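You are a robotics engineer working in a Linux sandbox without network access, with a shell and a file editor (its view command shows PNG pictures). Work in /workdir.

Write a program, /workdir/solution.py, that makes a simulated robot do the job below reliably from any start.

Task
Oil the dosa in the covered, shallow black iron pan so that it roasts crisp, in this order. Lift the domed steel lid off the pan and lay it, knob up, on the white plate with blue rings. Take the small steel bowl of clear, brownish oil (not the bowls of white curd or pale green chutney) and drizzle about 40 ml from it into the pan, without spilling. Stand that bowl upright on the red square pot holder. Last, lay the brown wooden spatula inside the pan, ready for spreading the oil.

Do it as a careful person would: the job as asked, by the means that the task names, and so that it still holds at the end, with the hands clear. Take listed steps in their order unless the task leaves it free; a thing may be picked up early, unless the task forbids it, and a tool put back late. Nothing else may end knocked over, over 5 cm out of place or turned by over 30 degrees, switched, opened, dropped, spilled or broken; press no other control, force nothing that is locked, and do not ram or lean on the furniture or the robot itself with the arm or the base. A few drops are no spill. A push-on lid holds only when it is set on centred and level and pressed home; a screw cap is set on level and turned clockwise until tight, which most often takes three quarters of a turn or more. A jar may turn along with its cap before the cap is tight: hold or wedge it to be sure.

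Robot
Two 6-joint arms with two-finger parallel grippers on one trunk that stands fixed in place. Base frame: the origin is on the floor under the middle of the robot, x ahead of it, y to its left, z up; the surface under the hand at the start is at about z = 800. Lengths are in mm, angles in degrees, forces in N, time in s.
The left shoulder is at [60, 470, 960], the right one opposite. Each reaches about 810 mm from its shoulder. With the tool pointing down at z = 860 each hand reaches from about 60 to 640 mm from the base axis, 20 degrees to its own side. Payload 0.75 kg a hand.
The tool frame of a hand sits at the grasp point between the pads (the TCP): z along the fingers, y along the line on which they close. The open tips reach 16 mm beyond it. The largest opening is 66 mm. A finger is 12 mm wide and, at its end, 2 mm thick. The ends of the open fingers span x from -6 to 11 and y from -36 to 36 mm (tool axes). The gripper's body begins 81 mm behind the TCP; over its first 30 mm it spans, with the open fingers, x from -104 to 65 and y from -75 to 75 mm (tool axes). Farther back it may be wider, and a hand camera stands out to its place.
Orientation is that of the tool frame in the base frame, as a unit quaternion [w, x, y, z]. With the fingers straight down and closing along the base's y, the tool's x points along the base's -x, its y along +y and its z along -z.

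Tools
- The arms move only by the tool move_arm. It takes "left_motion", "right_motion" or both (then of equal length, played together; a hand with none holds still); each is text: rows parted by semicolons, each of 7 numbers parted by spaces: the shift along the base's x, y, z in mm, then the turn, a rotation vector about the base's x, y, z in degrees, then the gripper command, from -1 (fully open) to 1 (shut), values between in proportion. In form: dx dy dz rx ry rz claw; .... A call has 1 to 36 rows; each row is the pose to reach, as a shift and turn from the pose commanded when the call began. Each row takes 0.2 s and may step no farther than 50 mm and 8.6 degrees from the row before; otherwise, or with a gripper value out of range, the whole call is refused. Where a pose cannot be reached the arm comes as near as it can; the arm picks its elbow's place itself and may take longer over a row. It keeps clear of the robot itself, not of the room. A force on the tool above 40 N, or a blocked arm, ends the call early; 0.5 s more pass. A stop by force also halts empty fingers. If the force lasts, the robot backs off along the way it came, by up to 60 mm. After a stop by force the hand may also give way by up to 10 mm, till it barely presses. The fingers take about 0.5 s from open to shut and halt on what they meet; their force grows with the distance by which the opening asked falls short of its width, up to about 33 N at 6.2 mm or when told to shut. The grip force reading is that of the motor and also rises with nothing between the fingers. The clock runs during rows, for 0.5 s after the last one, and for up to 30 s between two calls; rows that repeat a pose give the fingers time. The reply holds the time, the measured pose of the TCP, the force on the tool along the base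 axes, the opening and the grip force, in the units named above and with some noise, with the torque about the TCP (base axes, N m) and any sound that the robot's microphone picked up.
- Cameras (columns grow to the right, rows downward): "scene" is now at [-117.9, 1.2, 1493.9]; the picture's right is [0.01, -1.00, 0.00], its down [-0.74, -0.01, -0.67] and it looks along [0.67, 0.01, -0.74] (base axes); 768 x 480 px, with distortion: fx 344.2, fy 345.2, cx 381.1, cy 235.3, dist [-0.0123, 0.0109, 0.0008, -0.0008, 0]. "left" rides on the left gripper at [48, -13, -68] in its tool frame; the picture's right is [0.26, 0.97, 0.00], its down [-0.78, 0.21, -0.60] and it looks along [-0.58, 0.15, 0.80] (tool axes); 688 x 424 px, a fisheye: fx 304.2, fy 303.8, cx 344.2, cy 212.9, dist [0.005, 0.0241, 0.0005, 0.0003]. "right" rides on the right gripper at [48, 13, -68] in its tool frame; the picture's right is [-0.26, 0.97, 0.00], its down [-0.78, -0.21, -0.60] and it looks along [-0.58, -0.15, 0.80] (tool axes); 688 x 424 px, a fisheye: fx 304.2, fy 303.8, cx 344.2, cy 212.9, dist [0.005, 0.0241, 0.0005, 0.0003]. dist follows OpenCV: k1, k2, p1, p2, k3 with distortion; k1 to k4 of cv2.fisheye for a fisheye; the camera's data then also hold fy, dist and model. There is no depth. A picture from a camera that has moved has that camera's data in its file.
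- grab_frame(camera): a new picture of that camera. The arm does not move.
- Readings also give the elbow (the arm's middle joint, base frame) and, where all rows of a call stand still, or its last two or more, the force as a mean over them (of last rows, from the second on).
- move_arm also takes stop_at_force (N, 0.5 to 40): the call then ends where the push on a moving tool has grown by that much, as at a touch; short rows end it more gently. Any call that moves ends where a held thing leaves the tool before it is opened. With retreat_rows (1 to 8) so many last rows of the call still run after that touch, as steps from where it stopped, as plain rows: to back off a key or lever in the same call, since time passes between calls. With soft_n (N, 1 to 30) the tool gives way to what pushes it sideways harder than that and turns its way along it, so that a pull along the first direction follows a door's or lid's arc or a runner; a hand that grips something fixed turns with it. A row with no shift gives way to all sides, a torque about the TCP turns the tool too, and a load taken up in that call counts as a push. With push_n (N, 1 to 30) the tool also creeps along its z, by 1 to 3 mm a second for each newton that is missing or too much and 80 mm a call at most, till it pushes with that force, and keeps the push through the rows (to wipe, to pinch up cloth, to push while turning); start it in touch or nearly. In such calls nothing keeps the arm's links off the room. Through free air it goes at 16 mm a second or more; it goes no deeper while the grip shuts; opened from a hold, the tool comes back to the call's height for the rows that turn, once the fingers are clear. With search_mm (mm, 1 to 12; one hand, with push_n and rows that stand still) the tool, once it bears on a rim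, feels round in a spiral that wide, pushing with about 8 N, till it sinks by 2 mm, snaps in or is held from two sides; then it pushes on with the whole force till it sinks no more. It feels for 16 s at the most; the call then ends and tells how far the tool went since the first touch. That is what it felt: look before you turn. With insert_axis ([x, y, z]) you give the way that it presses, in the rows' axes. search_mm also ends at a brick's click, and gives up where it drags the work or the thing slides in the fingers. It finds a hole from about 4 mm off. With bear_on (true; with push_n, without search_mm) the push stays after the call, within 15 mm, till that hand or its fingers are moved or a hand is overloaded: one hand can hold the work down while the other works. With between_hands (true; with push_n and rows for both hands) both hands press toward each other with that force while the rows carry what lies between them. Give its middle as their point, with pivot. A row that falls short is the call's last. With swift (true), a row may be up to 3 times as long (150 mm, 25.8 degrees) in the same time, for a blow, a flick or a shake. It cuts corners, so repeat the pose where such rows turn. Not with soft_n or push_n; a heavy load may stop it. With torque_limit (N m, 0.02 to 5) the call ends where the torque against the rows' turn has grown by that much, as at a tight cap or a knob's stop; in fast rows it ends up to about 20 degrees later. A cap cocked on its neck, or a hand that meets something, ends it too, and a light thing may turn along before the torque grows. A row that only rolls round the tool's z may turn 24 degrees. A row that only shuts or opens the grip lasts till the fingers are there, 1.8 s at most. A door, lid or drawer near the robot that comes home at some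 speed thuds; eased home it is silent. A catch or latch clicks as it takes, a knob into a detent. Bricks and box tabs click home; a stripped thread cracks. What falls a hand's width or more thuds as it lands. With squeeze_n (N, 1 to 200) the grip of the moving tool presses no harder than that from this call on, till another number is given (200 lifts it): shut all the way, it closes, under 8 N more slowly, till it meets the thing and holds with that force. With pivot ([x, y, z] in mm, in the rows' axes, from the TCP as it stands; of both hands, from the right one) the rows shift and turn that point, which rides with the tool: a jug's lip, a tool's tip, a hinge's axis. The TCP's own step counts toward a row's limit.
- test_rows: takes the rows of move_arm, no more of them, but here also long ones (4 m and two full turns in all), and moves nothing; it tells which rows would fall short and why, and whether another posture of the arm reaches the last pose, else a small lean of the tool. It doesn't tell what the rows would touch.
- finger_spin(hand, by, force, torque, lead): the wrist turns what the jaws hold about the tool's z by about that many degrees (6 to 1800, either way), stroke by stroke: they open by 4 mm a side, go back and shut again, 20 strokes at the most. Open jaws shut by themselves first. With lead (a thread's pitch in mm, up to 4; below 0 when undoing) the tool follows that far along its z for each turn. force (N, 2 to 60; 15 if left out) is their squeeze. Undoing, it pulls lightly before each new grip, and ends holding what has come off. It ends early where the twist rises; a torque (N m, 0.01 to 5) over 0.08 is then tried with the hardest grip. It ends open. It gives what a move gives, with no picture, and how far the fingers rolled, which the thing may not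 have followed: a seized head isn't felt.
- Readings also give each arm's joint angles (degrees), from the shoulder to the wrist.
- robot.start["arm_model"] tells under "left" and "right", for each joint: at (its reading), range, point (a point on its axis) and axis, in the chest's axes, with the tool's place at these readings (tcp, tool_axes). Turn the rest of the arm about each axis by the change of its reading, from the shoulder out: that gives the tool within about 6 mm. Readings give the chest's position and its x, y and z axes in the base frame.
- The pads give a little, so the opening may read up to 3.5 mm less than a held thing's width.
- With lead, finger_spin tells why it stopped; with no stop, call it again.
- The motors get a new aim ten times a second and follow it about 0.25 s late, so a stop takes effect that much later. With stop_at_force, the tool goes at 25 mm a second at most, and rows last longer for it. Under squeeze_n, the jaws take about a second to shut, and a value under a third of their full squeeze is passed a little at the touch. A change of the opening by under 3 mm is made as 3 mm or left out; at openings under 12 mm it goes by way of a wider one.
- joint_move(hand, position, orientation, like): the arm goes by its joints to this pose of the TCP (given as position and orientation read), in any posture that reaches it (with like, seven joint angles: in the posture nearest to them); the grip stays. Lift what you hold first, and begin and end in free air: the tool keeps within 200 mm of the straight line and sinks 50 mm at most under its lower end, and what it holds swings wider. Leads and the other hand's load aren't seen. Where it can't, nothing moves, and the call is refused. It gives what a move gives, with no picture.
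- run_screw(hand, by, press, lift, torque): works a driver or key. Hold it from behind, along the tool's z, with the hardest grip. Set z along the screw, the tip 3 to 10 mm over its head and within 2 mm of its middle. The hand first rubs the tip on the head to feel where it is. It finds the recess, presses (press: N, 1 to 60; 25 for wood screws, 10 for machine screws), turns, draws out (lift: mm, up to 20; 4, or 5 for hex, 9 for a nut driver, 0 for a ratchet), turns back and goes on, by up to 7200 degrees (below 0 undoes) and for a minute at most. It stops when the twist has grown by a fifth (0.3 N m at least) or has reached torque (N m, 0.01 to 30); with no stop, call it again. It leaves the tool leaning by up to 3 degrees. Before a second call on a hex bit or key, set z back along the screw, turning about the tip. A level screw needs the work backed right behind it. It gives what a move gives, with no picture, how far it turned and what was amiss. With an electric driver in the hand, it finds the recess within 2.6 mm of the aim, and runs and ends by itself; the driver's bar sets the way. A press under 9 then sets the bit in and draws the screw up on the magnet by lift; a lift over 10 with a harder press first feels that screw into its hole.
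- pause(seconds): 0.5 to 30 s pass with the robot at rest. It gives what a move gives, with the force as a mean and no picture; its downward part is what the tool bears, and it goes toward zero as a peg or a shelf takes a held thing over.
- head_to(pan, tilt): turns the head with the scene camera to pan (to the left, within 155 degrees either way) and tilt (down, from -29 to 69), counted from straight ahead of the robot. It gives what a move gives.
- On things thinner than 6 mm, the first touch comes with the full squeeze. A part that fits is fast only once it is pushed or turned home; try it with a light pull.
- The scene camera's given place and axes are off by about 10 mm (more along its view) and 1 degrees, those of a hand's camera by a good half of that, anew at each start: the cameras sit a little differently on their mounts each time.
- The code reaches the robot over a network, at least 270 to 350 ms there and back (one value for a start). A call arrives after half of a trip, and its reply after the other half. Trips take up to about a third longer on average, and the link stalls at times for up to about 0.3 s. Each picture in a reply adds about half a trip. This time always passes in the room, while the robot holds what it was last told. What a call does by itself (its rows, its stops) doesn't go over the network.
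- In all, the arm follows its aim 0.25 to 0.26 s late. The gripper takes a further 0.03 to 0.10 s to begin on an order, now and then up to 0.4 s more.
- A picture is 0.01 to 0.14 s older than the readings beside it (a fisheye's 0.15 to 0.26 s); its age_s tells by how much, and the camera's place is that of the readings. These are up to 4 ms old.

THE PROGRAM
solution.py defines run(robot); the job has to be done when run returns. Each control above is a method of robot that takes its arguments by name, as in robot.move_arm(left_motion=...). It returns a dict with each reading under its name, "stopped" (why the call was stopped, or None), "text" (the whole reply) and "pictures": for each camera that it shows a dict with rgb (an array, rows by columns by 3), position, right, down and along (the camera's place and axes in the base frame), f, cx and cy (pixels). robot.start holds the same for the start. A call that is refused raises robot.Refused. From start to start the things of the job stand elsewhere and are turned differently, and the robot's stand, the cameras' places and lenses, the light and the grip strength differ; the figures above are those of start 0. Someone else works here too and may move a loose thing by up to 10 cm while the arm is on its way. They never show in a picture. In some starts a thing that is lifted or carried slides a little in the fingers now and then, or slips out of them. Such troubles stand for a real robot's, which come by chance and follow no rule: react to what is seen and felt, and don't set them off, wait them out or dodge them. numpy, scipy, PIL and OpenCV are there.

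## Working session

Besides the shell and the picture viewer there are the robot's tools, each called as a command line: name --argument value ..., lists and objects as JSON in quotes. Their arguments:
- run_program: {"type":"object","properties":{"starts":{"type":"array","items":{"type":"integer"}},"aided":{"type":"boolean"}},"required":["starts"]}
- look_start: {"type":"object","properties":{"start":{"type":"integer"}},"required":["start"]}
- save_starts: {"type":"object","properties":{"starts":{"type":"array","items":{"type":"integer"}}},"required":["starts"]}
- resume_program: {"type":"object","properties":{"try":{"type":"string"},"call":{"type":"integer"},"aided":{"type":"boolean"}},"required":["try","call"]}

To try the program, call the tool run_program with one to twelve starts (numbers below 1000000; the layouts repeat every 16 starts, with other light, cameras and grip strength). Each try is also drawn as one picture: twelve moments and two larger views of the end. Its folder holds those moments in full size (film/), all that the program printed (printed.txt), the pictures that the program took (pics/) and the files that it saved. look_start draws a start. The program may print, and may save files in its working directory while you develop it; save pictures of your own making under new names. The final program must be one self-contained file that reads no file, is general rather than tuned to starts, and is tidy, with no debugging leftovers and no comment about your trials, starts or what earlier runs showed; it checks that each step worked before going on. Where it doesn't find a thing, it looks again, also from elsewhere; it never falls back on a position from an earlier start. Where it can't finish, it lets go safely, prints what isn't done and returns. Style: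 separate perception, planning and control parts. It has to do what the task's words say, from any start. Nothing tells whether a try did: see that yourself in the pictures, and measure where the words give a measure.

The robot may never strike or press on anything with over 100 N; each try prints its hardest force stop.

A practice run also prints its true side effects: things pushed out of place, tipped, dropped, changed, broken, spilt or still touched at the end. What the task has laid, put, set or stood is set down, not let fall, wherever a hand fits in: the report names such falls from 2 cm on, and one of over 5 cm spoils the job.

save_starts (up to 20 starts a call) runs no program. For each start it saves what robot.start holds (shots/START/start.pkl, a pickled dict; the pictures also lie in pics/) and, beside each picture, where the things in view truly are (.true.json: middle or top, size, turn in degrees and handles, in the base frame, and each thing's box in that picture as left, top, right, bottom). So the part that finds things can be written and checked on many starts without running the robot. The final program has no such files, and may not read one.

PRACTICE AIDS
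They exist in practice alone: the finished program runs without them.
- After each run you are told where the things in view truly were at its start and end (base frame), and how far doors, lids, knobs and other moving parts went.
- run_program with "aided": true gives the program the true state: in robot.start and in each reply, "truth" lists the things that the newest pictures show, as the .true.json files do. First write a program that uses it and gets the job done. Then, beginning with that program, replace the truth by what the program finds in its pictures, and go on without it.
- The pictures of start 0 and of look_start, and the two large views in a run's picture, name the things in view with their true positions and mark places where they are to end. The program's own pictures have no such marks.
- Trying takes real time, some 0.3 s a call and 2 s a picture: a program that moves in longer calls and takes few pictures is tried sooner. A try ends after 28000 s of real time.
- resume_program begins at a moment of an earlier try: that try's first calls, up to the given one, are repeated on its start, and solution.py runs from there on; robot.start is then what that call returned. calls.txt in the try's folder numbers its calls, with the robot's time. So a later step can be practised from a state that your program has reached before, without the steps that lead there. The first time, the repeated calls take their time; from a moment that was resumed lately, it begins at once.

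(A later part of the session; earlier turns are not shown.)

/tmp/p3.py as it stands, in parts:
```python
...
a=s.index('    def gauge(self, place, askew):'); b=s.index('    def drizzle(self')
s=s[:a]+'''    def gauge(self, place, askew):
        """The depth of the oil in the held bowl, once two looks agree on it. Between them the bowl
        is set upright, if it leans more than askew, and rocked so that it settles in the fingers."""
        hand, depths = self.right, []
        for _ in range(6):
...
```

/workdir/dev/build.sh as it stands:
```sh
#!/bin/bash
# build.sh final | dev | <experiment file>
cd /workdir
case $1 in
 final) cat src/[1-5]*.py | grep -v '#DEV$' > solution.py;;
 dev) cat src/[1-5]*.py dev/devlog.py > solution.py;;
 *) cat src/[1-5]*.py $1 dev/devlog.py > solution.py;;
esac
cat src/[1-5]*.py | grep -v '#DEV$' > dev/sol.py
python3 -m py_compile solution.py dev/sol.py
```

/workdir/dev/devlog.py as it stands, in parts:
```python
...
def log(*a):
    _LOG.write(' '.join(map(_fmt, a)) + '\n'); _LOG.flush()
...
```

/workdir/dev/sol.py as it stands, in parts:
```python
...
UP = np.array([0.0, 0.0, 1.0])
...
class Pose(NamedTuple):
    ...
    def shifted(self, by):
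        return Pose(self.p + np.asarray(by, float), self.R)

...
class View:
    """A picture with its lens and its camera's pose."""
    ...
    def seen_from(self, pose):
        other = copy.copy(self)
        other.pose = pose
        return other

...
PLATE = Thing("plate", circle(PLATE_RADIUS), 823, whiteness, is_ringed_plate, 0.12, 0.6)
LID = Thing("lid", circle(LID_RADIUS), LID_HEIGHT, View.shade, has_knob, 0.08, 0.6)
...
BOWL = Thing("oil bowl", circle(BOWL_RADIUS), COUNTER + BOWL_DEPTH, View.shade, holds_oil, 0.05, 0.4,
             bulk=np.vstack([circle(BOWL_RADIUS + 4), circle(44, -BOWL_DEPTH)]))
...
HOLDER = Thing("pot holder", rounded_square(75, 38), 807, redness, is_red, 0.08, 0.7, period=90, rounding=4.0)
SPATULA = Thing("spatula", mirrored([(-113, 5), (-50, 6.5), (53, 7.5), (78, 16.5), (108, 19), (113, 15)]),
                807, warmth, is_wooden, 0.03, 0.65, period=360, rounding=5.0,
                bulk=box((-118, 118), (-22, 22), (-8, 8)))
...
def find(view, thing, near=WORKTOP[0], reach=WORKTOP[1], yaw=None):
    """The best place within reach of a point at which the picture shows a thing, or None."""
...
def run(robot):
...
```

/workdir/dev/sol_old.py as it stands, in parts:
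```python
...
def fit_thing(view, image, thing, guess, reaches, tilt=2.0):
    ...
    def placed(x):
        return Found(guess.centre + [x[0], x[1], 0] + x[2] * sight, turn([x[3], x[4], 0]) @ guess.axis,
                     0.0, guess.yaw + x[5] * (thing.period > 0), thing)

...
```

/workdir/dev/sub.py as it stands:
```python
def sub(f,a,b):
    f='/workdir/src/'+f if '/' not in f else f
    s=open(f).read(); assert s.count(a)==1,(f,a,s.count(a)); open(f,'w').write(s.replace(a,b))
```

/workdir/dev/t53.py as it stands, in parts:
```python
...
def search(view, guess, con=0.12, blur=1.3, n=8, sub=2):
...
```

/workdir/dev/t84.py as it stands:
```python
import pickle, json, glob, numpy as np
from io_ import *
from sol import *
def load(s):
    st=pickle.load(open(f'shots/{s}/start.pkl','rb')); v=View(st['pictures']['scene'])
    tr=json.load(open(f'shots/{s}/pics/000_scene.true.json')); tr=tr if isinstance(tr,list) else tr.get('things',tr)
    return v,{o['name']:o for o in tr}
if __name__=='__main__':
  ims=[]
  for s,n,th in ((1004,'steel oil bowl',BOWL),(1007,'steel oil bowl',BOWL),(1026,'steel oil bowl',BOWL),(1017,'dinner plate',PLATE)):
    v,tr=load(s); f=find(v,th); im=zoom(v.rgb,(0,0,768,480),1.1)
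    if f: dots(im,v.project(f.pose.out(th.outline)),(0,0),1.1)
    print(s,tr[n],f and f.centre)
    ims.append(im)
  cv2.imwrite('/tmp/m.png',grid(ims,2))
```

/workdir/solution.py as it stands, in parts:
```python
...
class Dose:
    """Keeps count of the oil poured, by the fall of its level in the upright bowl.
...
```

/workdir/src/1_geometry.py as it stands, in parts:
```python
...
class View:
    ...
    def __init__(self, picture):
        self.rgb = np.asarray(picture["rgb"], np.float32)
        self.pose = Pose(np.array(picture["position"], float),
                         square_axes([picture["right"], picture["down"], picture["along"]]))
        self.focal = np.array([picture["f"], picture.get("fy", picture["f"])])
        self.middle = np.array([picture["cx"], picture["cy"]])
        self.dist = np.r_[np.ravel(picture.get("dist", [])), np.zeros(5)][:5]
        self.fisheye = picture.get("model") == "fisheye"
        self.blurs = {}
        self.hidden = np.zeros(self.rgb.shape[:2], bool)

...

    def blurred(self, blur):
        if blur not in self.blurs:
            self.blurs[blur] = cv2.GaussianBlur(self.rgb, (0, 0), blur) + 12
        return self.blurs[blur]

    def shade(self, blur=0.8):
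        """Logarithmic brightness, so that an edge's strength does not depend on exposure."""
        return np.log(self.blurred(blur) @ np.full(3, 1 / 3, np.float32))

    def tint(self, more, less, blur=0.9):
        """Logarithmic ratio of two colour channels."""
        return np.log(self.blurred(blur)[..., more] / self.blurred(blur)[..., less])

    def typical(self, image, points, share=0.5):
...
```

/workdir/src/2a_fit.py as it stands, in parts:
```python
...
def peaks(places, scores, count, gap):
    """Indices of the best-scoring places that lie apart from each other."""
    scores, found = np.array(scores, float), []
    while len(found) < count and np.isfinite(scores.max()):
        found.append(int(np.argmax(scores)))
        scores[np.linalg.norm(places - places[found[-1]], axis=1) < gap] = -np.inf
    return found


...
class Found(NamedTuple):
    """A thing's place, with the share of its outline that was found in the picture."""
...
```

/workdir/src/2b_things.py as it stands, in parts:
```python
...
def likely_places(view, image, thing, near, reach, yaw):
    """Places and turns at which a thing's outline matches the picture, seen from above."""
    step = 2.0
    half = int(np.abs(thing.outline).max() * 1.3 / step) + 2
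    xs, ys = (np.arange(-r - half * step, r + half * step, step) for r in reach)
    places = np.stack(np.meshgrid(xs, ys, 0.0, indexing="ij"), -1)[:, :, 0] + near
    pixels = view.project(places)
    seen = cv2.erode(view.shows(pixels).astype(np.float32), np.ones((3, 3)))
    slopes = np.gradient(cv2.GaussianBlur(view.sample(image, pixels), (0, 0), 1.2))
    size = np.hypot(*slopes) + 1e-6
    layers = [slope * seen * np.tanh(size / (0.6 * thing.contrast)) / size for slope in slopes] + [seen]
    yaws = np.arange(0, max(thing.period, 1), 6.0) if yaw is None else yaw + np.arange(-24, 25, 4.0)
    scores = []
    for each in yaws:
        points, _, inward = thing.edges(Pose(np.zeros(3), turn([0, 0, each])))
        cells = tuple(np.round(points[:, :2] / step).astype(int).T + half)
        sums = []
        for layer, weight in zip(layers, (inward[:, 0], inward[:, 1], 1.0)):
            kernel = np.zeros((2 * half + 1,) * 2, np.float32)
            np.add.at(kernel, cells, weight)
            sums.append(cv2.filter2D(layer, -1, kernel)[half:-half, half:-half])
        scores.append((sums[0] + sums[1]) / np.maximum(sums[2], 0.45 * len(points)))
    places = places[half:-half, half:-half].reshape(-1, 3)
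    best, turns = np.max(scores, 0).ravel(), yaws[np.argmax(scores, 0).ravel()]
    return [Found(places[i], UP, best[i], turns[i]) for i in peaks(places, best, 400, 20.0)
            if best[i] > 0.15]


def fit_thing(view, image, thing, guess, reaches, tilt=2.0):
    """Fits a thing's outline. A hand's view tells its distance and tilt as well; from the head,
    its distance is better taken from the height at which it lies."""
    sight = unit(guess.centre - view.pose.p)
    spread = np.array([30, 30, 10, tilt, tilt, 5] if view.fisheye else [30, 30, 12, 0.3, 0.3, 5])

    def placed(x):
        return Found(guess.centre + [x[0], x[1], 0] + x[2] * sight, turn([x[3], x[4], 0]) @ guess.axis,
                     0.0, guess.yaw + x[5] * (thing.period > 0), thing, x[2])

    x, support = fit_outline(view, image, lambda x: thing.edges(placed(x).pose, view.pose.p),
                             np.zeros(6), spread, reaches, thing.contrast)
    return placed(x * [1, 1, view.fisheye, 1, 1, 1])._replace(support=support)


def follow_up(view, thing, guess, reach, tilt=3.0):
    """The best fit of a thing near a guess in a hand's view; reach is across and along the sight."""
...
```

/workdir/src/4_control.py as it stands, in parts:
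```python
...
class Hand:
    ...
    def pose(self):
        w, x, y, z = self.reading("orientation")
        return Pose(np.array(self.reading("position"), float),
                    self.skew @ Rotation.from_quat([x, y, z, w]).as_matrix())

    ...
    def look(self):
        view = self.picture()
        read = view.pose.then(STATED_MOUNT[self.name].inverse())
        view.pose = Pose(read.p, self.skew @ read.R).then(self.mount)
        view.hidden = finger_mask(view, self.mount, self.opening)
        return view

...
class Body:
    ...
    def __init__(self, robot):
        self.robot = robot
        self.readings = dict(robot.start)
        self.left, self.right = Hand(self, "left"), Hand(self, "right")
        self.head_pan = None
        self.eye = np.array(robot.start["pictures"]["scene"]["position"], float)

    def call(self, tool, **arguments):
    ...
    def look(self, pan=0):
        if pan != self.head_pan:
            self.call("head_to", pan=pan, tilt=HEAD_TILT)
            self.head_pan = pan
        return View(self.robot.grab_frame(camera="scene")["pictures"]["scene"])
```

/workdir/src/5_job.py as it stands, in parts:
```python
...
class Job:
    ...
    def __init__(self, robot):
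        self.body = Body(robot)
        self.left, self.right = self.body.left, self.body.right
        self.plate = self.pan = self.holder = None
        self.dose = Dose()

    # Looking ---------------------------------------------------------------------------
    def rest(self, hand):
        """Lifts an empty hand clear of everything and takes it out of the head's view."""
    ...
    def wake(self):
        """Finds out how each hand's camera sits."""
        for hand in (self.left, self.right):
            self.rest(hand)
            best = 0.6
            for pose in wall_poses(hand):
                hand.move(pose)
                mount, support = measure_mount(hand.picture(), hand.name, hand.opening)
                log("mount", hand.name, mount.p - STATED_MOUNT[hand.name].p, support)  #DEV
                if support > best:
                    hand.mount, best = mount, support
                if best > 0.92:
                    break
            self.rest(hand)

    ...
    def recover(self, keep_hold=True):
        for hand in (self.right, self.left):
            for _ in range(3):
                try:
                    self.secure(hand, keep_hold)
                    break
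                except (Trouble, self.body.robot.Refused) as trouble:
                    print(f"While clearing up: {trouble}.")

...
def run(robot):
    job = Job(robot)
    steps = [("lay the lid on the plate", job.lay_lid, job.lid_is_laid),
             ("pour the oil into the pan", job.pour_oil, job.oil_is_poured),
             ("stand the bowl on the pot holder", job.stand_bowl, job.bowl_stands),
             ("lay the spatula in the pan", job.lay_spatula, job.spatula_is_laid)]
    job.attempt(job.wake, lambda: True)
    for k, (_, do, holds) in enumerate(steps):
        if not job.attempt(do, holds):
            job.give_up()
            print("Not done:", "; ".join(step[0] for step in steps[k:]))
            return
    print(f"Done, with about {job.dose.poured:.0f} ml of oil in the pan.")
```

```bash
cd /workdir; python3 - <<'E'
import sys; sys.path.insert(0,'dev')
from sub import sub
sub('1_geometry.py', '''    def blurred(self, blur):
        if blur not in self.blurs:
            self.blurs[blur] = cv2.GaussianBlur(self.rgb, (0, 0), blur) + 12
        return self.blurs[blur]

    def shade(self, blur=0.8):
        """Logarithmic brightness, so that an edge's strength does not depend on exposure."""
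        return np.log(self.blurred(blur) @ np.full(3, 1 / 3, np.float32))

    def tint(self, more, less, blur=0.9):
        """Logarithmic ratio of two colour channels."""
        return np.log(self.blurred(blur)[..., more] / self.blurred(blur)[..., less])
''','''    def _kept(self, key, make):
        if key not in self.images:
            self.images[key] = make()
        return self.images[key]

    def blurred(self, blur):
        return self._kept(blur, lambda: cv2.GaussianBlur(self.rgb, (0, 0), blur) + 12)

    def shade(self, blur=0.8):
        """Logarithmic brightness, so that an edge's strength does not depend on exposure."""
        return self._kept(("shade", blur), lambda: np.log(self.blurred(blur).mean(-1)))

    def tint(self, more, less, blur=0.9):
        """Logarithmic ratio of two colour channels."""
        rgb = self.blurred(blur)
        return self._kept((more, less, blur), lambda: np.log(rgb[..., more] / rgb[..., less]))
''')
sub('1_geometry.py','self.blurs = {}','self.images = {}')
E
cat /tmp/bash_jobs.1000/a5ec3803954b/std*; kill -- -$(cat /tmp/bash_jobs.1000/a5ec3803954b/pid); dev/build.sh dev >/dev/null; cat > /tmp/p.py <<'E'
from t84 import *
import time, cProfile, pstats
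v,tr=load(1003)
for th in (LID,PLATE,BOWL,HOLDER,SPATULA):
    t=time.time(); find(v,th); print(th.name,round(time.time()-t,1))
cProfile.run('find(v,SPATULA);find(v,LID)','/tmp/prof'); pstats.Stats('/tmp/prof').sort_stats('tottime').print_stats(6)
E
PYTHONPATH=dev:$PYTHONPATH OMP_NUM_THREADS=1 python3 /tmp/p.py | cut -c1-150
```

```text
lid 3.0
plate 2.8
oil bowl 2.7
pot holder 3.3
spatula 5.4
Sun Dec 27 07:50:31 2026    /tmp/prof

         2064885 function calls (2064321 primitive calls) in 8.562 seconds

   Ordered by: internal time
   List reduced from 275 to 6 due to restriction <6>

   ncalls  tottime  percall  cumtime  percall filename:lineno(function)
    32421    2.793    0.000    2.793    0.000 {method 'reduce' of 'numpy.ufunc' objects}
      183    2.637    0.014    2.637    0.014 {filter2D}
        2    1.113    0.557    4.251    2.125 /workdir/dev/sol.py:284(peaks)
```

```bash
cd /workdir; python3 - <<'E'
import sys; sys.path.insert(0,'dev')
from sub import sub
sub('2b_things.py', '''    places = places[half:-half, half:-half].reshape(-1, 3)
    best, turns = np.max(scores, 0).ravel(), yaws[np.argmax(scores, 0).ravel()]
    return [Found(places[i], UP, best[i], turns[i]) for i in peaks(places, best, 400, 20.0)
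            if best[i] > 0.15]
''','''    best = np.max(scores, 0)
    tops = (best > 0.15) & (best >= cv2.dilate(best, np.ones((3, 3))))
    places, best, turns = places[half:-half, half:-half][tops], best[tops], yaws[np.argmax(scores, 0)[tops]]
    return [Found(places[i], UP, best[i], turns[i]) for i in peaks(places, best, 400, 12.0)]
''')
sub('2a_fit.py','''    while len(found) < count and np.isfinite(scores.max()):''','''    while len(found) < count and np.isfinite(scores).any():''')
E
dev/build.sh dev >/dev/null; PYTHONPATH=dev:$PYTHONPATH OMP_NUM_THREADS=1 python3 /tmp/p.py | head -5;  PYTHONPATH=dev:$PYTHONPATH OMP_NUM_THREADS=1 timeout 560 python3 dev/t90.py
```

```text
lid 0.6
plate 0.5
oil bowl 0.5
pot holder 0.7
spatula 2.9
abs rms [17.7 18.4 26.8 24.8 19.8] max [45.3 41.1 61.5 45.3 41. ] found [56 55 45 56 56]
rel mean [ 3.2  1.3  4.1 -0.4 -0.8  1.6  1.3 -1.9] sd [ 4.8  5.3 10.9  4.5 10.  10.4  5.9  6.9] max [20.5 33.1 23.4 22.4]
abs rms [18.4 21.5 30.7 26.1 22.3] max [49.7 49.6 58.4 50.4 46.8] found [56 55 46 56 56]
rel mean [ 3.2  9.  13.4 -3.5 -0.6 -5.7 -1.9 -9.6] sd [ 4.9  5.6 12.2  5.5 10.2 10.5  5.9  6.2] max [28.  46.6 29.6 28.7]
[[-10. -10. -10. -10. -10. -10. -10. -10. -10. -10. -10. -10. -10. -10. -10. -10. -10. -10. -10. -10. -10. -10. -10. -10. -10. -10. -10. -10. -10. -10. -10. -10. -10. -10. -10. -10. -10. -10. -10.
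  -10. -10. -10. -10. -10. -10. -10. -10. -10. -10. -10. -10. -10. -10. -10. -10. -10.]
 [-20. -20. -20. -20. -20. -20. -20. -20. -20. -20. -20. -20. -20. -20. -20. -20. -20. -20. -20. -20. -20. -20. -20. -20. -20. -20. -20. -20. -20. -20. -20. -20. -20. -20. -20. -20. -20. -20. -20.
  -20. -20. -20. -20. -20. -20. -20. -20. -20. -20. -20. -20. -20. -20. -20. -20. -20.]]
```

```bash
cd /workdir; python3 - <<'E'
import sys; sys.path.insert(0,'dev')
from sub import sub
sub('2b_things.py', '''(thing.period > 0), thing, x[2])''','''(thing.period > 0), thing)''')
sub('2b_things.py', '''._replace(support=support)


def follow_up''','''._replace(support=support, beyond=x[2])


def follow_up''')
E
dev/build.sh dev >/dev/null; PYTHONPATH=dev:$PYTHONPATH OMP_NUM_THREADS=1 timeout 560 python3 dev/t90.py
```

```text
abs rms [17.7 18.4 26.8 24.8 19.8] max [45.3 41.1 61.5 45.3 41. ] found [56 55 45 56 56]
rel mean [ 3.2  1.3  4.1 -0.4 -0.8  1.6  1.3 -1.9] sd [ 4.8  5.3 10.9  4.5 10.  10.4  5.9  6.9] max [20.5 33.1 23.4 22.4]
abs rms [18.3 19.1 22.7 23.7 19.8] max [50.5 51.2 57.8 44.3 43.4] found [56 56 45 56 56]
rel mean [ 3.3  1.   2.7 -0.  -0.8  2.3  1.6 -1.1] sd [ 4.7  1.5  5.7  3.4 10.   7.2  4.6  4.6] max [13.7 16.  21.6 17.3]
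[[  7.4  27.8  -7.2 -12.3   0.4   7.7  13.9   0.5  11.1   3.7  -1.5  26.1   4.4  -8.8 -25.2 -22.5  -8.2  12.8  -2.4 -11.5  33.1  -1.4   1.9  10.6   8.2  -3.3  19.9   7.1  -4.2 -14.2 -14.9 -20.8
   16.7  51.8  -0.5 -10.1   4.2 -20.6 -23.4   3.7 -14.8  13.3   0.3  35.8 -17.5   5.5  29.1  11.7   8.1   7.  -19.9  -8.2 -12.   -6.9 -10.5  11.9]
 [  7.7  27.3  -8.2 -13.7   0.4   7.8  13.8   0.6  11.4   4.1  -1.6  24.1   5.1  -8.8 -26.5 -21.2  -9.5  11.9  -2.4 -13.5  37.5  -1.5   2.2  10.7   7.3  -3.6  18.9   8.   -4.5 -15.7 -16.  -23.8
   17.9  58.3  -0.5 -10.4   4.8 -22.2 -24.    3.5 -14.1  15.4   0.3  36.  -19.2   5.2  36.   11.6   7.9   8.  -18.8  -7.9 -13.   -8.  -11.9  11.5]]
```

```bash
cd /workdir; grep -n "beyond" src/2*.py; python3 - <<'E'
import sys; sys.path.insert(0,'dev')
from sub import sub
open('src/2b_things.py','a').write('''def nearer_than_stated(view):
    """How far the head's camera sits ahead of its stated place, by the sizes of lid and plate.
    Their bright edges make them look a little larger than they are."""
    ahead = 0.0
    for _ in range(2):
        moved = view.seen_from(view.pose.shifted(ahead * view.pose.R[:, 2]))
        errors = [found.beyond + 10 for found in (find(moved, LID), find(moved, PLATE)) if found]
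        ahead -= np.mean(errors) if errors else 0.0
    return float(ahead)


''')
sub('4_control.py','''        self.eye = np.array(robot.start["pictures"]["scene"]["position"], float)
''','''        self.head_ahead = 0.0  # how far its camera sits ahead of its stated place
        self.eye = None  # where that camera was at the last look
''')
sub('4_control.py','''        return View(self.robot.grab_frame(camera="scene")["pictures"]["scene"])
''','''        view = View(self.robot.grab_frame(camera="scene")["pictures"]["scene"])
        view.pose = view.pose.shifted(self.head_ahead * view.pose.R[:, 2])
        self.eye = view.pose.p
        return view
''')
sub('5_job.py','''        """Finds out how each hand's camera sits."""''','''        """Finds out how each camera sits."""''')
sub('5_job.py','''                    break
            self.rest(hand)

    def outlooks''','''                    break
            self.rest(hand)
        self.body.head_ahead += nearer_than_stated(self.body.look())
        log("head ahead", self.body.head_ahead)  #DEV

    def outlooks''')
E
tail -22 src/2b_things.py | cat -A | cut -c1-60 | sed -n 6,14p; dev/build.sh dev
```

```text
src/2a_fit.py:89:    beyond: float = 0.0  # by how much its size in the picture puts it farther away than guessed
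src/2b_things.py:222:    return placed(x * [1, 1, view.fisheye, 1, 1, 1])._replace(support=support, beyond=x[2])
    for found in sorted(fits, key=lambda fit: -fit.support):
        if found.support >= thing.least_support and thing.lo
            return found$
    return None$
$
$
def nearer_than_stated(view):$
    """How far the head's camera sits ahead of its stated pl
    Their bright edges make them look a little larger than t
```

run_program --starts '[1015,1017,1004,1026,1007,1008]' --aided true

```text
start 1015: the program ran to its end; ended at 405 s after 197 calls; force stops 0; side effects: none; picture: runs/031_start1015/film.png
truly, at the start (base frame, mm): steel pan lid middle [400.0, 0.0, 852.0], turned -90.0 degrees; dinner plate middle [380.0, 320.0, 812.0], turned -90.0 degrees; steel oil bowl middle [688.0, -166.0, 831.0], turned -90.0 degrees; iron dosa pan middle [400.0, 0.0, 813.0], turned -90.0 degrees; pot holder middle [449.0, -381.0, 806.0], turned 6.0 degrees; wooden spatula middle [271.0, -416.0, 807.0], turned 103.0 degrees; right burner knob middle [588.0, 26.0, 881.0], turned to 0.0 degrees (shut 0.0, open 170.0); oil spoon middle [565.0, -200.0, 807.0], turned 82.0 degrees; middle burner knob middle [588.0, 257.0, 881.0], turned to 0.0 degrees (shut 0.0, open 170.0); lid middle [722.0, -263.0, 940.0], turned -72.0 degrees; oil jar middle [722.0, -263.0, 874.0], turned -72.0 degrees; low pan support middle [778.0, 27.0, 925.0], turned -45.0 degrees; burner head middle [778.0, 27.0, 913.0], turned -90.0 degrees; drip tray middle [778.0, 27.0, 905.0], turned -70.0 degrees
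truly, at the end (base frame, mm): steel pan lid middle [376.0, 322.0, 851.0], turned -91.0 degrees; dinner plate middle [380.0, 321.0, 812.0], turned -91.0 degrees; steel oil bowl middle [452.0, -396.0, 841.0], turned -98.0 degrees; iron dosa pan middle [400.0, 0.0, 813.0], turned -90.0 degrees; pot holder middle [450.0, -381.0, 806.0], turned 6.0 degrees; wooden spatula middle [401.0, 3.0, 822.0], turned 51.0 degrees; iron turner middle [260.0, 491.0, 804.0], turned -90.0 degrees; left burner knob middle [588.0, 483.0, 881.0], turned to 0.0 degrees (shut 0.0, open 170.0); lid middle [690.0, -395.0, 1079.0], turned 180.0 degrees; paprika jar middle [690.0, -395.0, 1045.0], turned 180.0 degrees; dish cloth middle [303.0, -703.0, 801.0], its own corners [[224.0, -618.0, 801.0], [219.0, -777.0, 801.0], [378.0, -784.0, 801.0], [383.0, -625.0, 801.0]], 100% lying open; lid middle [685.0, -395.0, 957.0], turned 180.0 degrees; middle burner knob middle [588.0, 257.0, 881.0], turned to 0.0 degrees (shut 0.0, open 170.0); cinnamon jar middle [685.0, -395.0, 923.0], turned 180.0 degrees
truly, parts that move: right burner knob turns from 0 (shut) to 170 (open) degrees: 0 at the start, 0 to 0 on the way, 0 at the end; middle burner knob turns from 0 (shut) to 170 (open) degrees: 0 at the start, 0 to 0 on the way, 0 at the end; left burner knob turns from 0 (shut) to 170 (open) degrees: 0 at the start, 0 to 0 on the way, 0 at the end; top right drawers drawer slides from 0 (shut) to 475 (open) mm: 0 at the start, 0 to 0 on the way, 0 at the end; second right drawers drawer slides from 0 (shut) to 475 (open) mm: 0 at the start, 0 to 0 on the way, 0 at the end
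Trouble: the spatula is not where it was seen.
Done, with about 41 ml of oil in the pan.

start 1017: the program ran to its end; ended at 415 s after 198 calls; force stops 0; side effects: none; picture: runs/031_start1017/film.png
truly, at the start (base frame, mm): steel pan lid middle [400.0, 0.0, 852.0], turned -90.0 degrees; dinner plate middle [380.0, 320.0, 812.0], turned -90.0 degrees; steel oil bowl middle [688.0, -166.0, 831.0], turned -90.0 degrees; iron dosa pan middle [400.0, 0.0, 813.0], turned -90.0 degrees; pot holder middle [413.0, -335.0, 806.0], turned -101.0 degrees; wooden spatula middle [280.0, -329.0, 807.0], turned -90.0 degrees; right burner knob middle [588.0, 25.0, 881.0], turned to 0.0 degrees (shut 0.0, open 170.0); middle burner knob middle [588.0, 257.0, 881.0], turned to 0.0 degrees (shut 0.0, open 170.0); oil spoon middle [565.0, -200.0, 807.0], turned 82.0 degrees; lid middle [721.0, -263.0, 940.0], turned -72.0 degrees
truly, at the end (base frame, mm): steel pan lid middle [392.0, 324.0, 851.0], turned -89.0 degrees; dinner plate middle [380.0, 320.0, 812.0], turned -90.0 degrees; steel oil bowl middle [408.0, -327.0, 841.0], turned -80.0 degrees; iron dosa pan middle [400.0, 0.0, 813.0], turned -90.0 degrees; pot holder middle [414.0, -335.0, 806.0], turned -101.0 degrees; wooden spatula middle [402.0, 3.0, 822.0], turned -128.0 degrees; iron turner middle [260.0, 491.0, 804.0], turned -90.0 degrees; left burner knob middle [588.0, 483.0, 881.0], turned to 0.0 degrees (shut 0.0, open 170.0); lid middle [690.0, -395.0, 1079.0], turned 180.0 degrees; paprika jar middle [690.0, -395.0, 1045.0], turned 180.0 degrees; lid middle [685.0, -395.0, 957.0], turned 180.0 degrees; dish cloth middle [303.0, -703.0, 801.0], its own corners [[224.0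, -618.0, 801.0], [219.0, -777.0, 801.0], [378.0, -785.0, 801.0], [383.0, -625.0, 801.0]], 100% lying open; middle burner knob middle [588.0, 257.0, 881.0], turned to 0.0 degrees (shut 0.0, open 170.0); cinnamon jar middle [685.0, -395.0, 923.0], turned 180.0 degrees
truly, parts that move: right burner knob turns from 0 (shut) to 170 (open) degrees: 0 at the start, 0 to 0 on the way, 0 at the end; middle burner knob turns from 0 (shut) to 170 (open) degrees: 0 at the start, 0 to 0 on the way, 0 at the end; left burner knob turns from 0 (shut) to 170 (open) degrees: 0 at the start, 0 to 0 on the way, 0 at the end; top right drawers drawer slides from 0 (shut) to 475 (open) mm: 0 at the start, 0 to 0 on the way, 0 at the end
Done, with about 43 ml of oil in the pan.

start 1004: the program ran to its end; ended at 382 s after 192 calls; force stops 0; side effects: none; picture: runs/031_start1004/film.png
truly, at the start (base frame, mm): steel pan lid middle [400.0, 0.0, 852.0], turned -90.0 degrees; dinner plate middle [380.0, 320.0, 812.0], turned -90.0 degrees; steel oil bowl middle [688.0, -166.0, 831.0], turned -90.0 degrees; iron dosa pan middle [400.0, 0.0, 813.0], turned -90.0 degrees; pot holder middle [440.0, -300.0, 806.0], turned -90.0 degrees; wooden spatula middle [269.0, -364.0, 807.0], turned -72.0 degrees; right burner knob middle [588.0, 25.0, 881.0], turned to 0.0 degrees (shut 0.0, open 170.0); middle burner knob middle [588.0, 257.0, 881.0], turned to 0.0 degrees (shut 0.0, open 170.0); oil spoon middle [565.0, -200.0, 807.0], turned 82.0 degrees
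truly, at the end (base frame, mm): steel pan lid middle [387.0, 317.0, 851.0], turned -90.0 degrees; dinner plate middle [380.0, 320.0, 812.0], turned -90.0 degrees; steel oil bowl middle [426.0, -294.0, 841.0], turned -84.0 degrees; iron dosa pan middle [400.0, 0.0, 813.0], turned -90.0 degrees; pot holder middle [443.0, -299.0, 806.0], turned -90.0 degrees; wooden spatula middle [402.0, 3.0, 823.0], turned -124.0 degrees; iron turner middle [260.0, 491.0, 804.0], turned -90.0 degrees; left burner knob middle [588.0, 483.0, 881.0], turned to 0.0 degrees (shut 0.0, open 170.0); lid middle [690.0, -395.0, 1079.0], turned 180.0 degrees; paprika jar middle [690.0, -395.0, 1045.0], turned 180.0 degrees; dish cloth middle [303.0, -703.0, 801.0], its own corners [[224.0, -618.0, 801.0], [219.0, -777.0, 801.0], [378.0, -785.0, 801.0], [383.0, -625.0, 801.0]], 100% lying open; lid middle [685.0, -395.0, 957.0], turned 180.0 degrees; middle burner knob middle [588.0, 257.0, 881.0], turned to 0.0 degrees (shut 0.0, open 170.0); cinnamon jar middle [685.0, -395.0, 923.0], turned 180.0 degrees; tongs middle [564.0, -645.0, 815.0], turned -90.0 degrees
truly, parts that move: right burner knob turns from 0 (shut) to 170 (open) degrees: 0 at the start, 0 to 0 on the way, 0 at the end; middle burner knob turns from 0 (shut) to 170 (open) degrees: 0 at the start, 0 to 0 on the way, 0 at the end; left burner knob turns from 0 (shut) to 170 (open) degrees: 0 at the start, 0 to 0 on the way, 0 at the end; top right drawers drawer slides from 0 (shut) to 475 (open) mm: 0 at the start, 0 to 0 on the way, 0 at the end; second right drawers drawer slides from 0 (shut) to 475 (open) mm: 0 at the start, 0 to 0 on the way, 0 at the end
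Done, with about 39 ml of oil in the pan.

start 1026: the program ran to its end; ended at 472 s after 231 calls; force stops 2, the hardest at 40 N; side effects: none; picture: runs/031_start1026/film.png
truly, at the start (base frame, mm): steel pan lid middle [450.0, 0.0, 852.0], turned -90.0 degrees; dinner plate middle [495.0, 400.0, 812.0], turned -93.0 degrees; steel oil bowl middle [738.0, -166.0, 831.0], turned -90.0 degrees; iron dosa pan middle [450.0, 0.0, 813.0], turned -90.0 degrees; pot holder middle [471.0, -303.0, 806.0], turned 54.0 degrees; wooden spatula middle [298.0, -419.0, 807.0], turned -72.0 degrees; right burner knob middle [638.0, 25.0, 881.0], turned to 0.0 degrees (shut 0.0, open 170.0); middle burner knob middle [638.0, 257.0, 881.0], turned to 0.0 degrees (shut 0.0, open 170.0); iron turner middle [310.0, 491.0, 804.0], turned -90.0 degrees
truly, at the end (base frame, mm): steel pan lid middle [492.0, 401.0, 851.0], turned -90.0 degrees; dinner plate middle [495.0, 400.0, 812.0], turned -93.0 degrees; steel oil bowl middle [485.0, -309.0, 841.0], turned -84.0 degrees; iron dosa pan middle [450.0, 0.0, 813.0], turned -90.0 degrees; pot holder middle [473.0, -302.0, 806.0], turned 54.0 degrees; wooden spatula middle [449.0, 4.0, 823.0], turned -131.0 degrees; iron turner middle [310.0, 491.0, 804.0], turned -90.0 degrees; left burner knob middle [638.0, 483.0, 881.0], turned to 0.0 degrees (shut 0.0, open 170.0); dish cloth middle [353.0, -703.0, 801.0], its own corners [[274.0, -618.0, 801.0], [269.0, -777.0, 801.0], [428.0, -785.0, 801.0], [433.0, -625.0, 801.0]], 100% lying open; lid middle [740.0, -395.0, 1079.0], turned 180.0 degrees; paprika jar middle [740.0, -395.0, 1045.0], turned 180.0 degrees
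truly, parts that move: right burner knob turns from 0 (shut) to 170 (open) degrees: 0 at the start, 0 to 0 on the way, 0 at the end; middle burner knob turns from 0 (shut) to 170 (open) degrees: 0 at the start, 0 to 0 on the way, 0 at the end; left burner knob turns from 0 (shut) to 170 (open) degrees: 0 at the start, 0 to 0 on the way, 0 at the end; left pot cupboard door turns from 0 (shut) to 108 (open) degrees: 0 at the start, 0 to 0 on the way, 0 at the end; top right drawers drawer slides from 0 (shut) to 475 (open) mm: 0 at the start, 0 to 0 on the way, 0 at the end; second right drawers drawer slides from 0 (shut) to 475 (open) mm: 0 at the start, 0 to 0 on the way, 0 at the end; right pot cupboard door turns from 0 (shut) to 108 (open) degrees: 0 at the start, 0 to 0 on the way, 0 at the end
Done, with about 43 ml of oil in the pan.

start 1007: the program ran to its end; ended at 398 s after 194 calls; force stops 0; side effects: none; picture: runs/031_start1007/film.png
truly, at the start (base frame, mm): steel pan lid middle [400.0, 50.0, 852.0], turned -90.0 degrees; dinner plate middle [380.0, 370.0, 812.0], turned -90.0 degrees; steel oil bowl middle [688.0, -116.0, 831.0], turned -90.0 degrees; iron dosa pan middle [400.0, 50.0, 813.0], turned -90.0 degrees; pot holder middle [392.0, -246.0, 806.0], turned 156.0 degrees; wooden spatula middle [226.0, -210.0, 807.0], turned 96.0 degrees; right burner knob middle [588.0, 76.0, 881.0], turned to 0.0 degrees (shut 0.0, open 170.0); middle burner knob middle [588.0, 307.0, 881.0], turned to 0.0 degrees (shut 0.0, open 170.0); oil spoon middle [565.0, -150.0, 807.0], turned 82.0 degrees; lid middle [722.0, -213.0, 940.0], turned -72.0 degrees
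truly, at the end (base frame, mm): steel pan lid middle [380.0, 373.0, 851.0], turned -89.0 degrees; dinner plate middle [380.0, 370.0, 812.0], turned -90.0 degrees; steel oil bowl middle [397.0, -228.0, 841.0], turned -68.0 degrees; iron dosa pan middle [400.0, 50.0, 813.0], turned -90.0 degrees; pot holder middle [393.0, -246.0, 806.0], turned 156.0 degrees; wooden spatula middle [398.0, 48.0, 822.0], turned 52.0 degrees; iron turner middle [260.0, 541.0, 804.0], turned -90.0 degrees; left burner knob middle [588.0, 533.0, 881.0], turned to 0.0 degrees (shut 0.0, open 170.0); dish cloth middle [303.0, -653.0, 801.0], its own corners [[224.0, -568.0, 801.0], [219.0, -727.0, 801.0], [378.0, -734.0, 801.0], [383.0, -575.0, 801.0]], 100% lying open; middle burner knob middle [588.0, 307.0, 881.0], turned to 0.0 degrees (shut 0.0, open 170.0); tongs middle [565.0, -595.0, 815.0], turned -90.0 degrees
truly, parts that move: right burner knob turns from 0 (shut) to 170 (open) degrees: 0 at the start, 0 to 0 on the way, 0 at the end; middle burner knob turns from 0 (shut) to 170 (open) degrees: 0 at the start, 0 to 0 on the way, 0 at the end; left burner knob turns from 0 (shut) to 170 (open) degrees: 0 at the start, 0 to 0 on the way, 0 at the end; top right drawers drawer slides from 0 (shut) to 475 (open) mm: 0 at the start, 0 to 0 on the way, 0 at the end; right pot cupboard door turns from 0 (shut) to 108 (open) degrees: 0 at the start, 0 to 0 on the way, 0 at the end
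Done, with about 43 ml of oil in the pan.

start 1008: the program ran to its end; ended at 526 s after 270 calls; force stops 8, the hardest at 40 N; side effects: none; picture: runs/031_start1008/film.png
truly, at the start (base frame, mm): steel pan lid middle [450.0, 50.0, 852.0], turned -90.0 degrees; dinner plate middle [430.0, 370.0, 812.0], turned -90.0 degrees; steel oil bowl middle [738.0, -116.0, 831.0], turned -90.0 degrees; iron dosa pan middle [450.0, 50.0, 813.0], turned -90.0 degrees; pot holder middle [478.0, -285.0, 806.0], turned 89.0 degrees; wooden spatula middle [303.0, -297.0, 807.0], turned -121.0 degrees; right burner knob middle [638.0, 76.0, 881.0], turned to 0.0 degrees (shut 0.0, open 170.0)
truly, at the end (base frame, mm): steel pan lid middle [435.0, 370.0, 851.0], turned -90.0 degrees; dinner plate middle [430.0, 370.0, 812.0], turned -90.0 degrees; steel oil bowl middle [488.0, -279.0, 841.0], turned -78.0 degrees; iron dosa pan middle [450.0, 50.0, 813.0], turned -90.0 degrees; pot holder middle [480.0, -285.0, 806.0], turned 89.0 degrees; wooden spatula middle [456.0, 50.0, 823.0], turned -126.0 degrees; iron turner middle [310.0, 541.0, 804.0], turned -90.0 degrees; dish cloth middle [353.0, -653.0, 801.0], its own corners [[274.0, -568.0, 801.0], [269.0, -727.0, 801.0], [428.0, -734.0, 801.0], [433.0, -575.0, 801.0]], 100% lying open; left burner knob middle [638.0, 533.0, 881.0], turned to 0.0 degrees (shut 0.0, open 170.0); middle burner knob middle [638.0, 307.0, 881.0], turned to 0.0 degrees (shut 0.0, open 170.0)
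truly, parts that move: right burner knob turns from 0 (shut) to 170 (open) degrees: 0 at the start, 0 to 0 on the way, 0 at the end; left burner knob turns from 0 (shut) to 170 (open) degrees: 0 at the start, 0 to 0 on the way, 0 at the end; middle burner knob turns from 0 (shut) to 170 (open) degrees: 0 at the start, 0 to 0 on the way, 0 at the end; left pot cupboard door turns from 0 (shut) to 108 (open) degrees: 0 at the start, 0 to 0 on the way, 0 at the end; top right drawers drawer slides from 0 (shut) to 475 (open) mm: 0 at the start, 0 to 0 on the way, 0 at the end; right pot cupboard door turns from 0 (shut) to 108 (open) degrees: 0 at the start, 0 to 0 on the way, 0 at the end; second right drawers drawer slides from 0 (shut) to 475 (open) mm: 0 at the start, 0 to 0 on the way, 0 at the end
Trouble: the spatula is not where it was seen.
Done, with about 41 ml of oil in the pan.
```

```bash
cd /workdir; for s in 1015 1017 1004 1026 1007 1008; do echo "== $s"; grep "^POUR\|^MOVED\|^TROUBLE\|^head ahead" runs/031_start$s/log.txt | cut -c1-110; grep "^lies" runs/031_start$s/log.txt | sed 's/<.*sup/sup/' | tr '\n' '|'; echo; echo -n "depths: "; grep "^gauge" runs/031_start$s/log.txt | sed 's/.*sup \([0-9.]*\).*depth \([0-9.]*\) .*/\2(\1)/' | tr '\n' ' '; echo; echo -n "homing: "; grep "^homing\|^sighted\|^located" runs/031_start$s/log.txt | sed 's/^\(.\)[a-z]* \([a-z]*\).*sup \([0-9.]*\).*/\1-\2:\3/' | tr '\n' ' '; echo; done
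```

```text
== 1015
head ahead -24.64
MOVED 55 steel oil bowl [688.0, -166.0, 831.0] [679.0, -167.0, 831.0] -90.0 -103.0
POUR asked 30.22 reached 30.18 30.18 poured 11.09 bias -0.85
POUR asked 35.17 reached 35.22 35.22 poured 40.57 bias -0.8
MOVED 153 wooden spatula [271.0, -416.0, 807.0] [335.0, -421.0, 807.0] 103.0 97.0
TROUBLE the spatula is not where it was seen
lies lid's knob sup 0.83 yaw 0> 5.8|lies oil bowl sup 0.95 yaw 0> 2.73|lies spatula sup 0.84 yaw 52> 4.79|
depths: 21.36(0.87) 21.54(0.90) 23.4(0.88) 23.36(0.88) 28.46(0.86) 28.54(0.89) 
homing: l-plate:1.00 l-lid:1.00 s-lid:0.91 h-lid:0.73 l-pot:1.00 l-pan:0.75 l-oil:0.72 s-oil:0.96 h-oil:0.96 h-oil:0.86 l-spatula:1.00 s-spatula:0.82 h-spatula:0.87 h-spatula:0.10 l-spatula:1.00 s-spatula:0.77 h-spatula:0.98 h-spatula:0.92 
== 1017
head ahead 60.46
MOVED 55 steel oil bowl [688.0, -166.0, 831.0] [679.0, -167.0, 831.0] -90.0 -102.0
POUR asked 30.95 reached 31.01 31.01 poured 18.91 bias 0.45
POUR asked 34.54 reached 34.65 34.65 poured 42.54 bias 0.75
lies lid's knob sup 0.83 yaw 0> 6.56|lies oil bowl sup 0.90 yaw 0> 7.46|lies spatula sup 0.80 yaw 230> 3.5|
depths: 26.02(0.76) 22.16(0.74) 22.17(0.73) 25.48(0.74) 25.42(0.73) 29.58(0.73) 29.54(0.73) 
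homing: l-plate:1.00 l-lid:0.96 s-lid:0.89 h-lid:0.78 l-pot:0.99 l-pan:0.85 l-oil:0.73 s-oil:0.97 h-oil:0.98 h-oil:0.80 l-spatula:0.99 s-spatula:0.92 h-spatula:0.97 h-spatula:0.97 h-spatula:0.83 
== 1004
head ahead 39.18
MOVED 54 steel oil bowl [688.0, -166.0, 831.0] [682.0, -167.0, 831.0] -90.0 -99.0
POUR asked 30.84 reached 30.88 30.88 poured 14.87 bias -0.24
POUR asked 35.13 reached 35.17 35.17 poured 38.82 bias -0.47
lies lid's knob sup 0.81 yaw 0> 4.39|lies oil bowl sup 0.81 yaw 0> 9.97|lies spatula sup 0.80 yaw 233> 3.14|
depths: 21.9(0.83) 22.21(0.76) 24.67(0.77) 24.61(0.76) 28.81(0.75) 28.8(0.76) 
homing: l-plate:1.00 l-lid:0.98 s-lid:0.92 h-lid:0.75 l-pot:1.00 l-pan:0.93 l-oil:0.57 s-oil:0.99 h-oil:0.98 h-oil:1.00 h-oil:0.91 l-spatula:0.98 s-spatula:0.90 h-spatula:0.97 h-spatula:0.90 
== 1026
head ahead 2.48
MOVED 59 steel oil bowl [738.0, -166.0, 831.0] [731.0, -166.0, 831.0] -90.0 -96.0
POUR asked 29.9 reached 29.84 29.84 poured 12.8 bias -0.52
POUR asked 34.56 reached 34.7 34.7 poured 42.78 bias -0.22
lies lid's knob sup 0.86 yaw 0> 7.51|lies oil bowl sup 0.88 yaw 0> 3.84|lies spatula sup 0.86 yaw 228> 3.32|
depths: 21.03(0.87) 21.25(0.81) 23.45(0.81) 23.27(0.80) 28.61(0.79) 28.55(0.80) 
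homing: l-plate:1.00 l-lid:1.00 s-lid:0.93 h-lid:0.80 l-pot:1.00 l-pan:0.90 l-oil:0.76 s-oil:0.98 h-oil:1.00 h-oil:1.00 h-oil:0.92 s-oil:0.96 h-oil:0.98 h-oil:0.96 h-oil:0.85 l-spatula:0.99 s-spatula:0.89 h-spatula:0.97 h-spatula:0.87 
== 1007
head ahead 6.98
MOVED 55 steel oil bowl [688.0, -116.0, 831.0] [678.0, -117.0, 831.0] -90.0 -104.0
POUR asked 30.23 reached 30.63 30.63 poured 31.02 bias 2.21
POUR asked 32.13 reached 32.37 32.37 poured 42.79 bias 2.42
lies lid's knob sup 0.83 yaw 0> 5.27|lies oil bowl sup 0.74 yaw 0> 8.77|lies spatula sup 0.91 yaw 54> 2.07|
depths: 21.34(0.89) 21.59(0.84) 26.86(0.83) 26.85(0.85) 29.0(0.82) 28.81(0.82) 
homing: l-plate:1.00 l-lid:0.97 s-lid:0.93 h-lid:0.72 l-pot:1.00 l-pan:0.92 l-oil:0.69 s-oil:0.95 h-oil:0.96 h-oil:0.78 l-spatula:1.00 s-spatula:0.94 h-spatula:0.92 h-spatula:0.94 
== 1008
head ahead 8.77
MOVED 103 steel oil bowl [701.0, -110.0, 831.0] [694.0, -110.0, 831.0] -90.0 -98.0
POUR asked 30.01 reached 30.27 30.27 poured 16.46 bias -0.18
POUR asked 34.31 reached 34.31 34.31 poured 40.78 bias -0.05
MOVED 220 wooden spatula [303.0, -297.0, 807.0] [365.0, -300.0, 807.0] -121.0 -114.0
TROUBLE the spatula is not where it was seen
lies lid's knob sup 0.85 yaw 0> 3.38|lies oil bowl sup 0.83 yaw 0> 8.26|lies spatula sup 0.84 yaw 231> 6.56|
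depths: 21.08(0.79) 21.41(0.79) 23.95(0.81) 24.26(0.79) 28.23(0.78) 28.44(0.78) 
homing: l-plate:1.00 l-lid:0.98 s-lid:0.94 h-lid:0.88 l-pot:0.99 l-pan:0.79 l-oil:0.74 s-oil:0.98 h-oil:0.90 h-oil:0.95 h-oil:0.87 s-oil:0.94 h-oil:0.94 h-oil:0.99 h-oil:0.88 l-spatula:0.95 s-spatula:0.93 h-spatula:0.89 h-spatula:0.90 h-spatula:0.00 l-spatula:0.99 s-spatula:0.88 h-spatula:0.81 h-spatula:0.81 h-spatula:0.78 h-spatula:0.76 
```

```bash
cd /workdir; python3 - <<'E'
import sys; sys.path.insert(0,'dev')
from sub import sub
sub('5_job.py','''        self.dose = Dose()

''','''        self.dose = Dose()
        self.mishaps = (Trouble, robot.Refused, ValueError)  # the last from a fit that breaks down

''')
sub('5_job.py','''                except (Trouble, self.body.robot.Refused) as trouble:
                    print(f"While''','''                except self.mishaps as trouble:
                    print(f"While''')
sub('5_job.py','''            except (Trouble, self.body.robot.Refused) as trouble:
                print(f"Trouble''','''            except self.mishaps as trouble:
                print(f"Trouble''')
sub('5_job.py','''    print(f"Done, with about {job.dose.poured:.0f} ml of oil in the pan.")
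''','''    undone = [name for name, _, holds in steps if not holds()]
    if undone:
        print("No longer seen to hold:", "; ".join(undone))
    else:
        print(f"Done, with about {job.dose.poured:.0f} ml of oil in the pan.")
''')
E
dev/build.sh final; python3 - <<'E'
import ast,re,collections
src=open('/workdir/solution.py').read(); t=ast.parse(src)
names=collections.Counter(re.findall(r'[A-Za-z_]\w*',re.sub(r'""".*?"""','',src,flags=re.S)))
defs=[n.name for n in ast.walk(t) if isinstance(n,(ast.FunctionDef,ast.ClassDef))]
defs+=[x.id for n in t.body if isinstance(n,ast.Assign) for g in n.targets for x in ast.walk(g) if isinstance(x,ast.Name)]
defs+=[a.asname or a.name for n in t.body if isinstance(n,(ast.Import,ast.ImportFrom)) for a in n.names]
defs+=[n.attr for n in ast.walk(t) if isinstance(n,ast.Attribute) and isinstance(n.ctx,ast.Store)]
print('unused:',[d for d in defs if names[d]<2])
L=src.split('\n'); print(len(L),'lines; long:',[(i+1,len(l)) for i,l in enumerate(L) if len(l)>105])
print([l for l in L if re.search(r'\blog\(|DEV|truth|open\(|\bstart \d|trial',l) and 'np.log' not in l])
E
python3 -m pyflakes solution.py 2>&1 | head
```

```text
unused: ['on_level', 'colours', 'WAIST']
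1717 lines; long: [(488, 106), (543, 110), (544, 106), (583, 108), (1157, 107), (1622, 111), (1637, 108)]
[]
python3.13: No module named pyflakes
```

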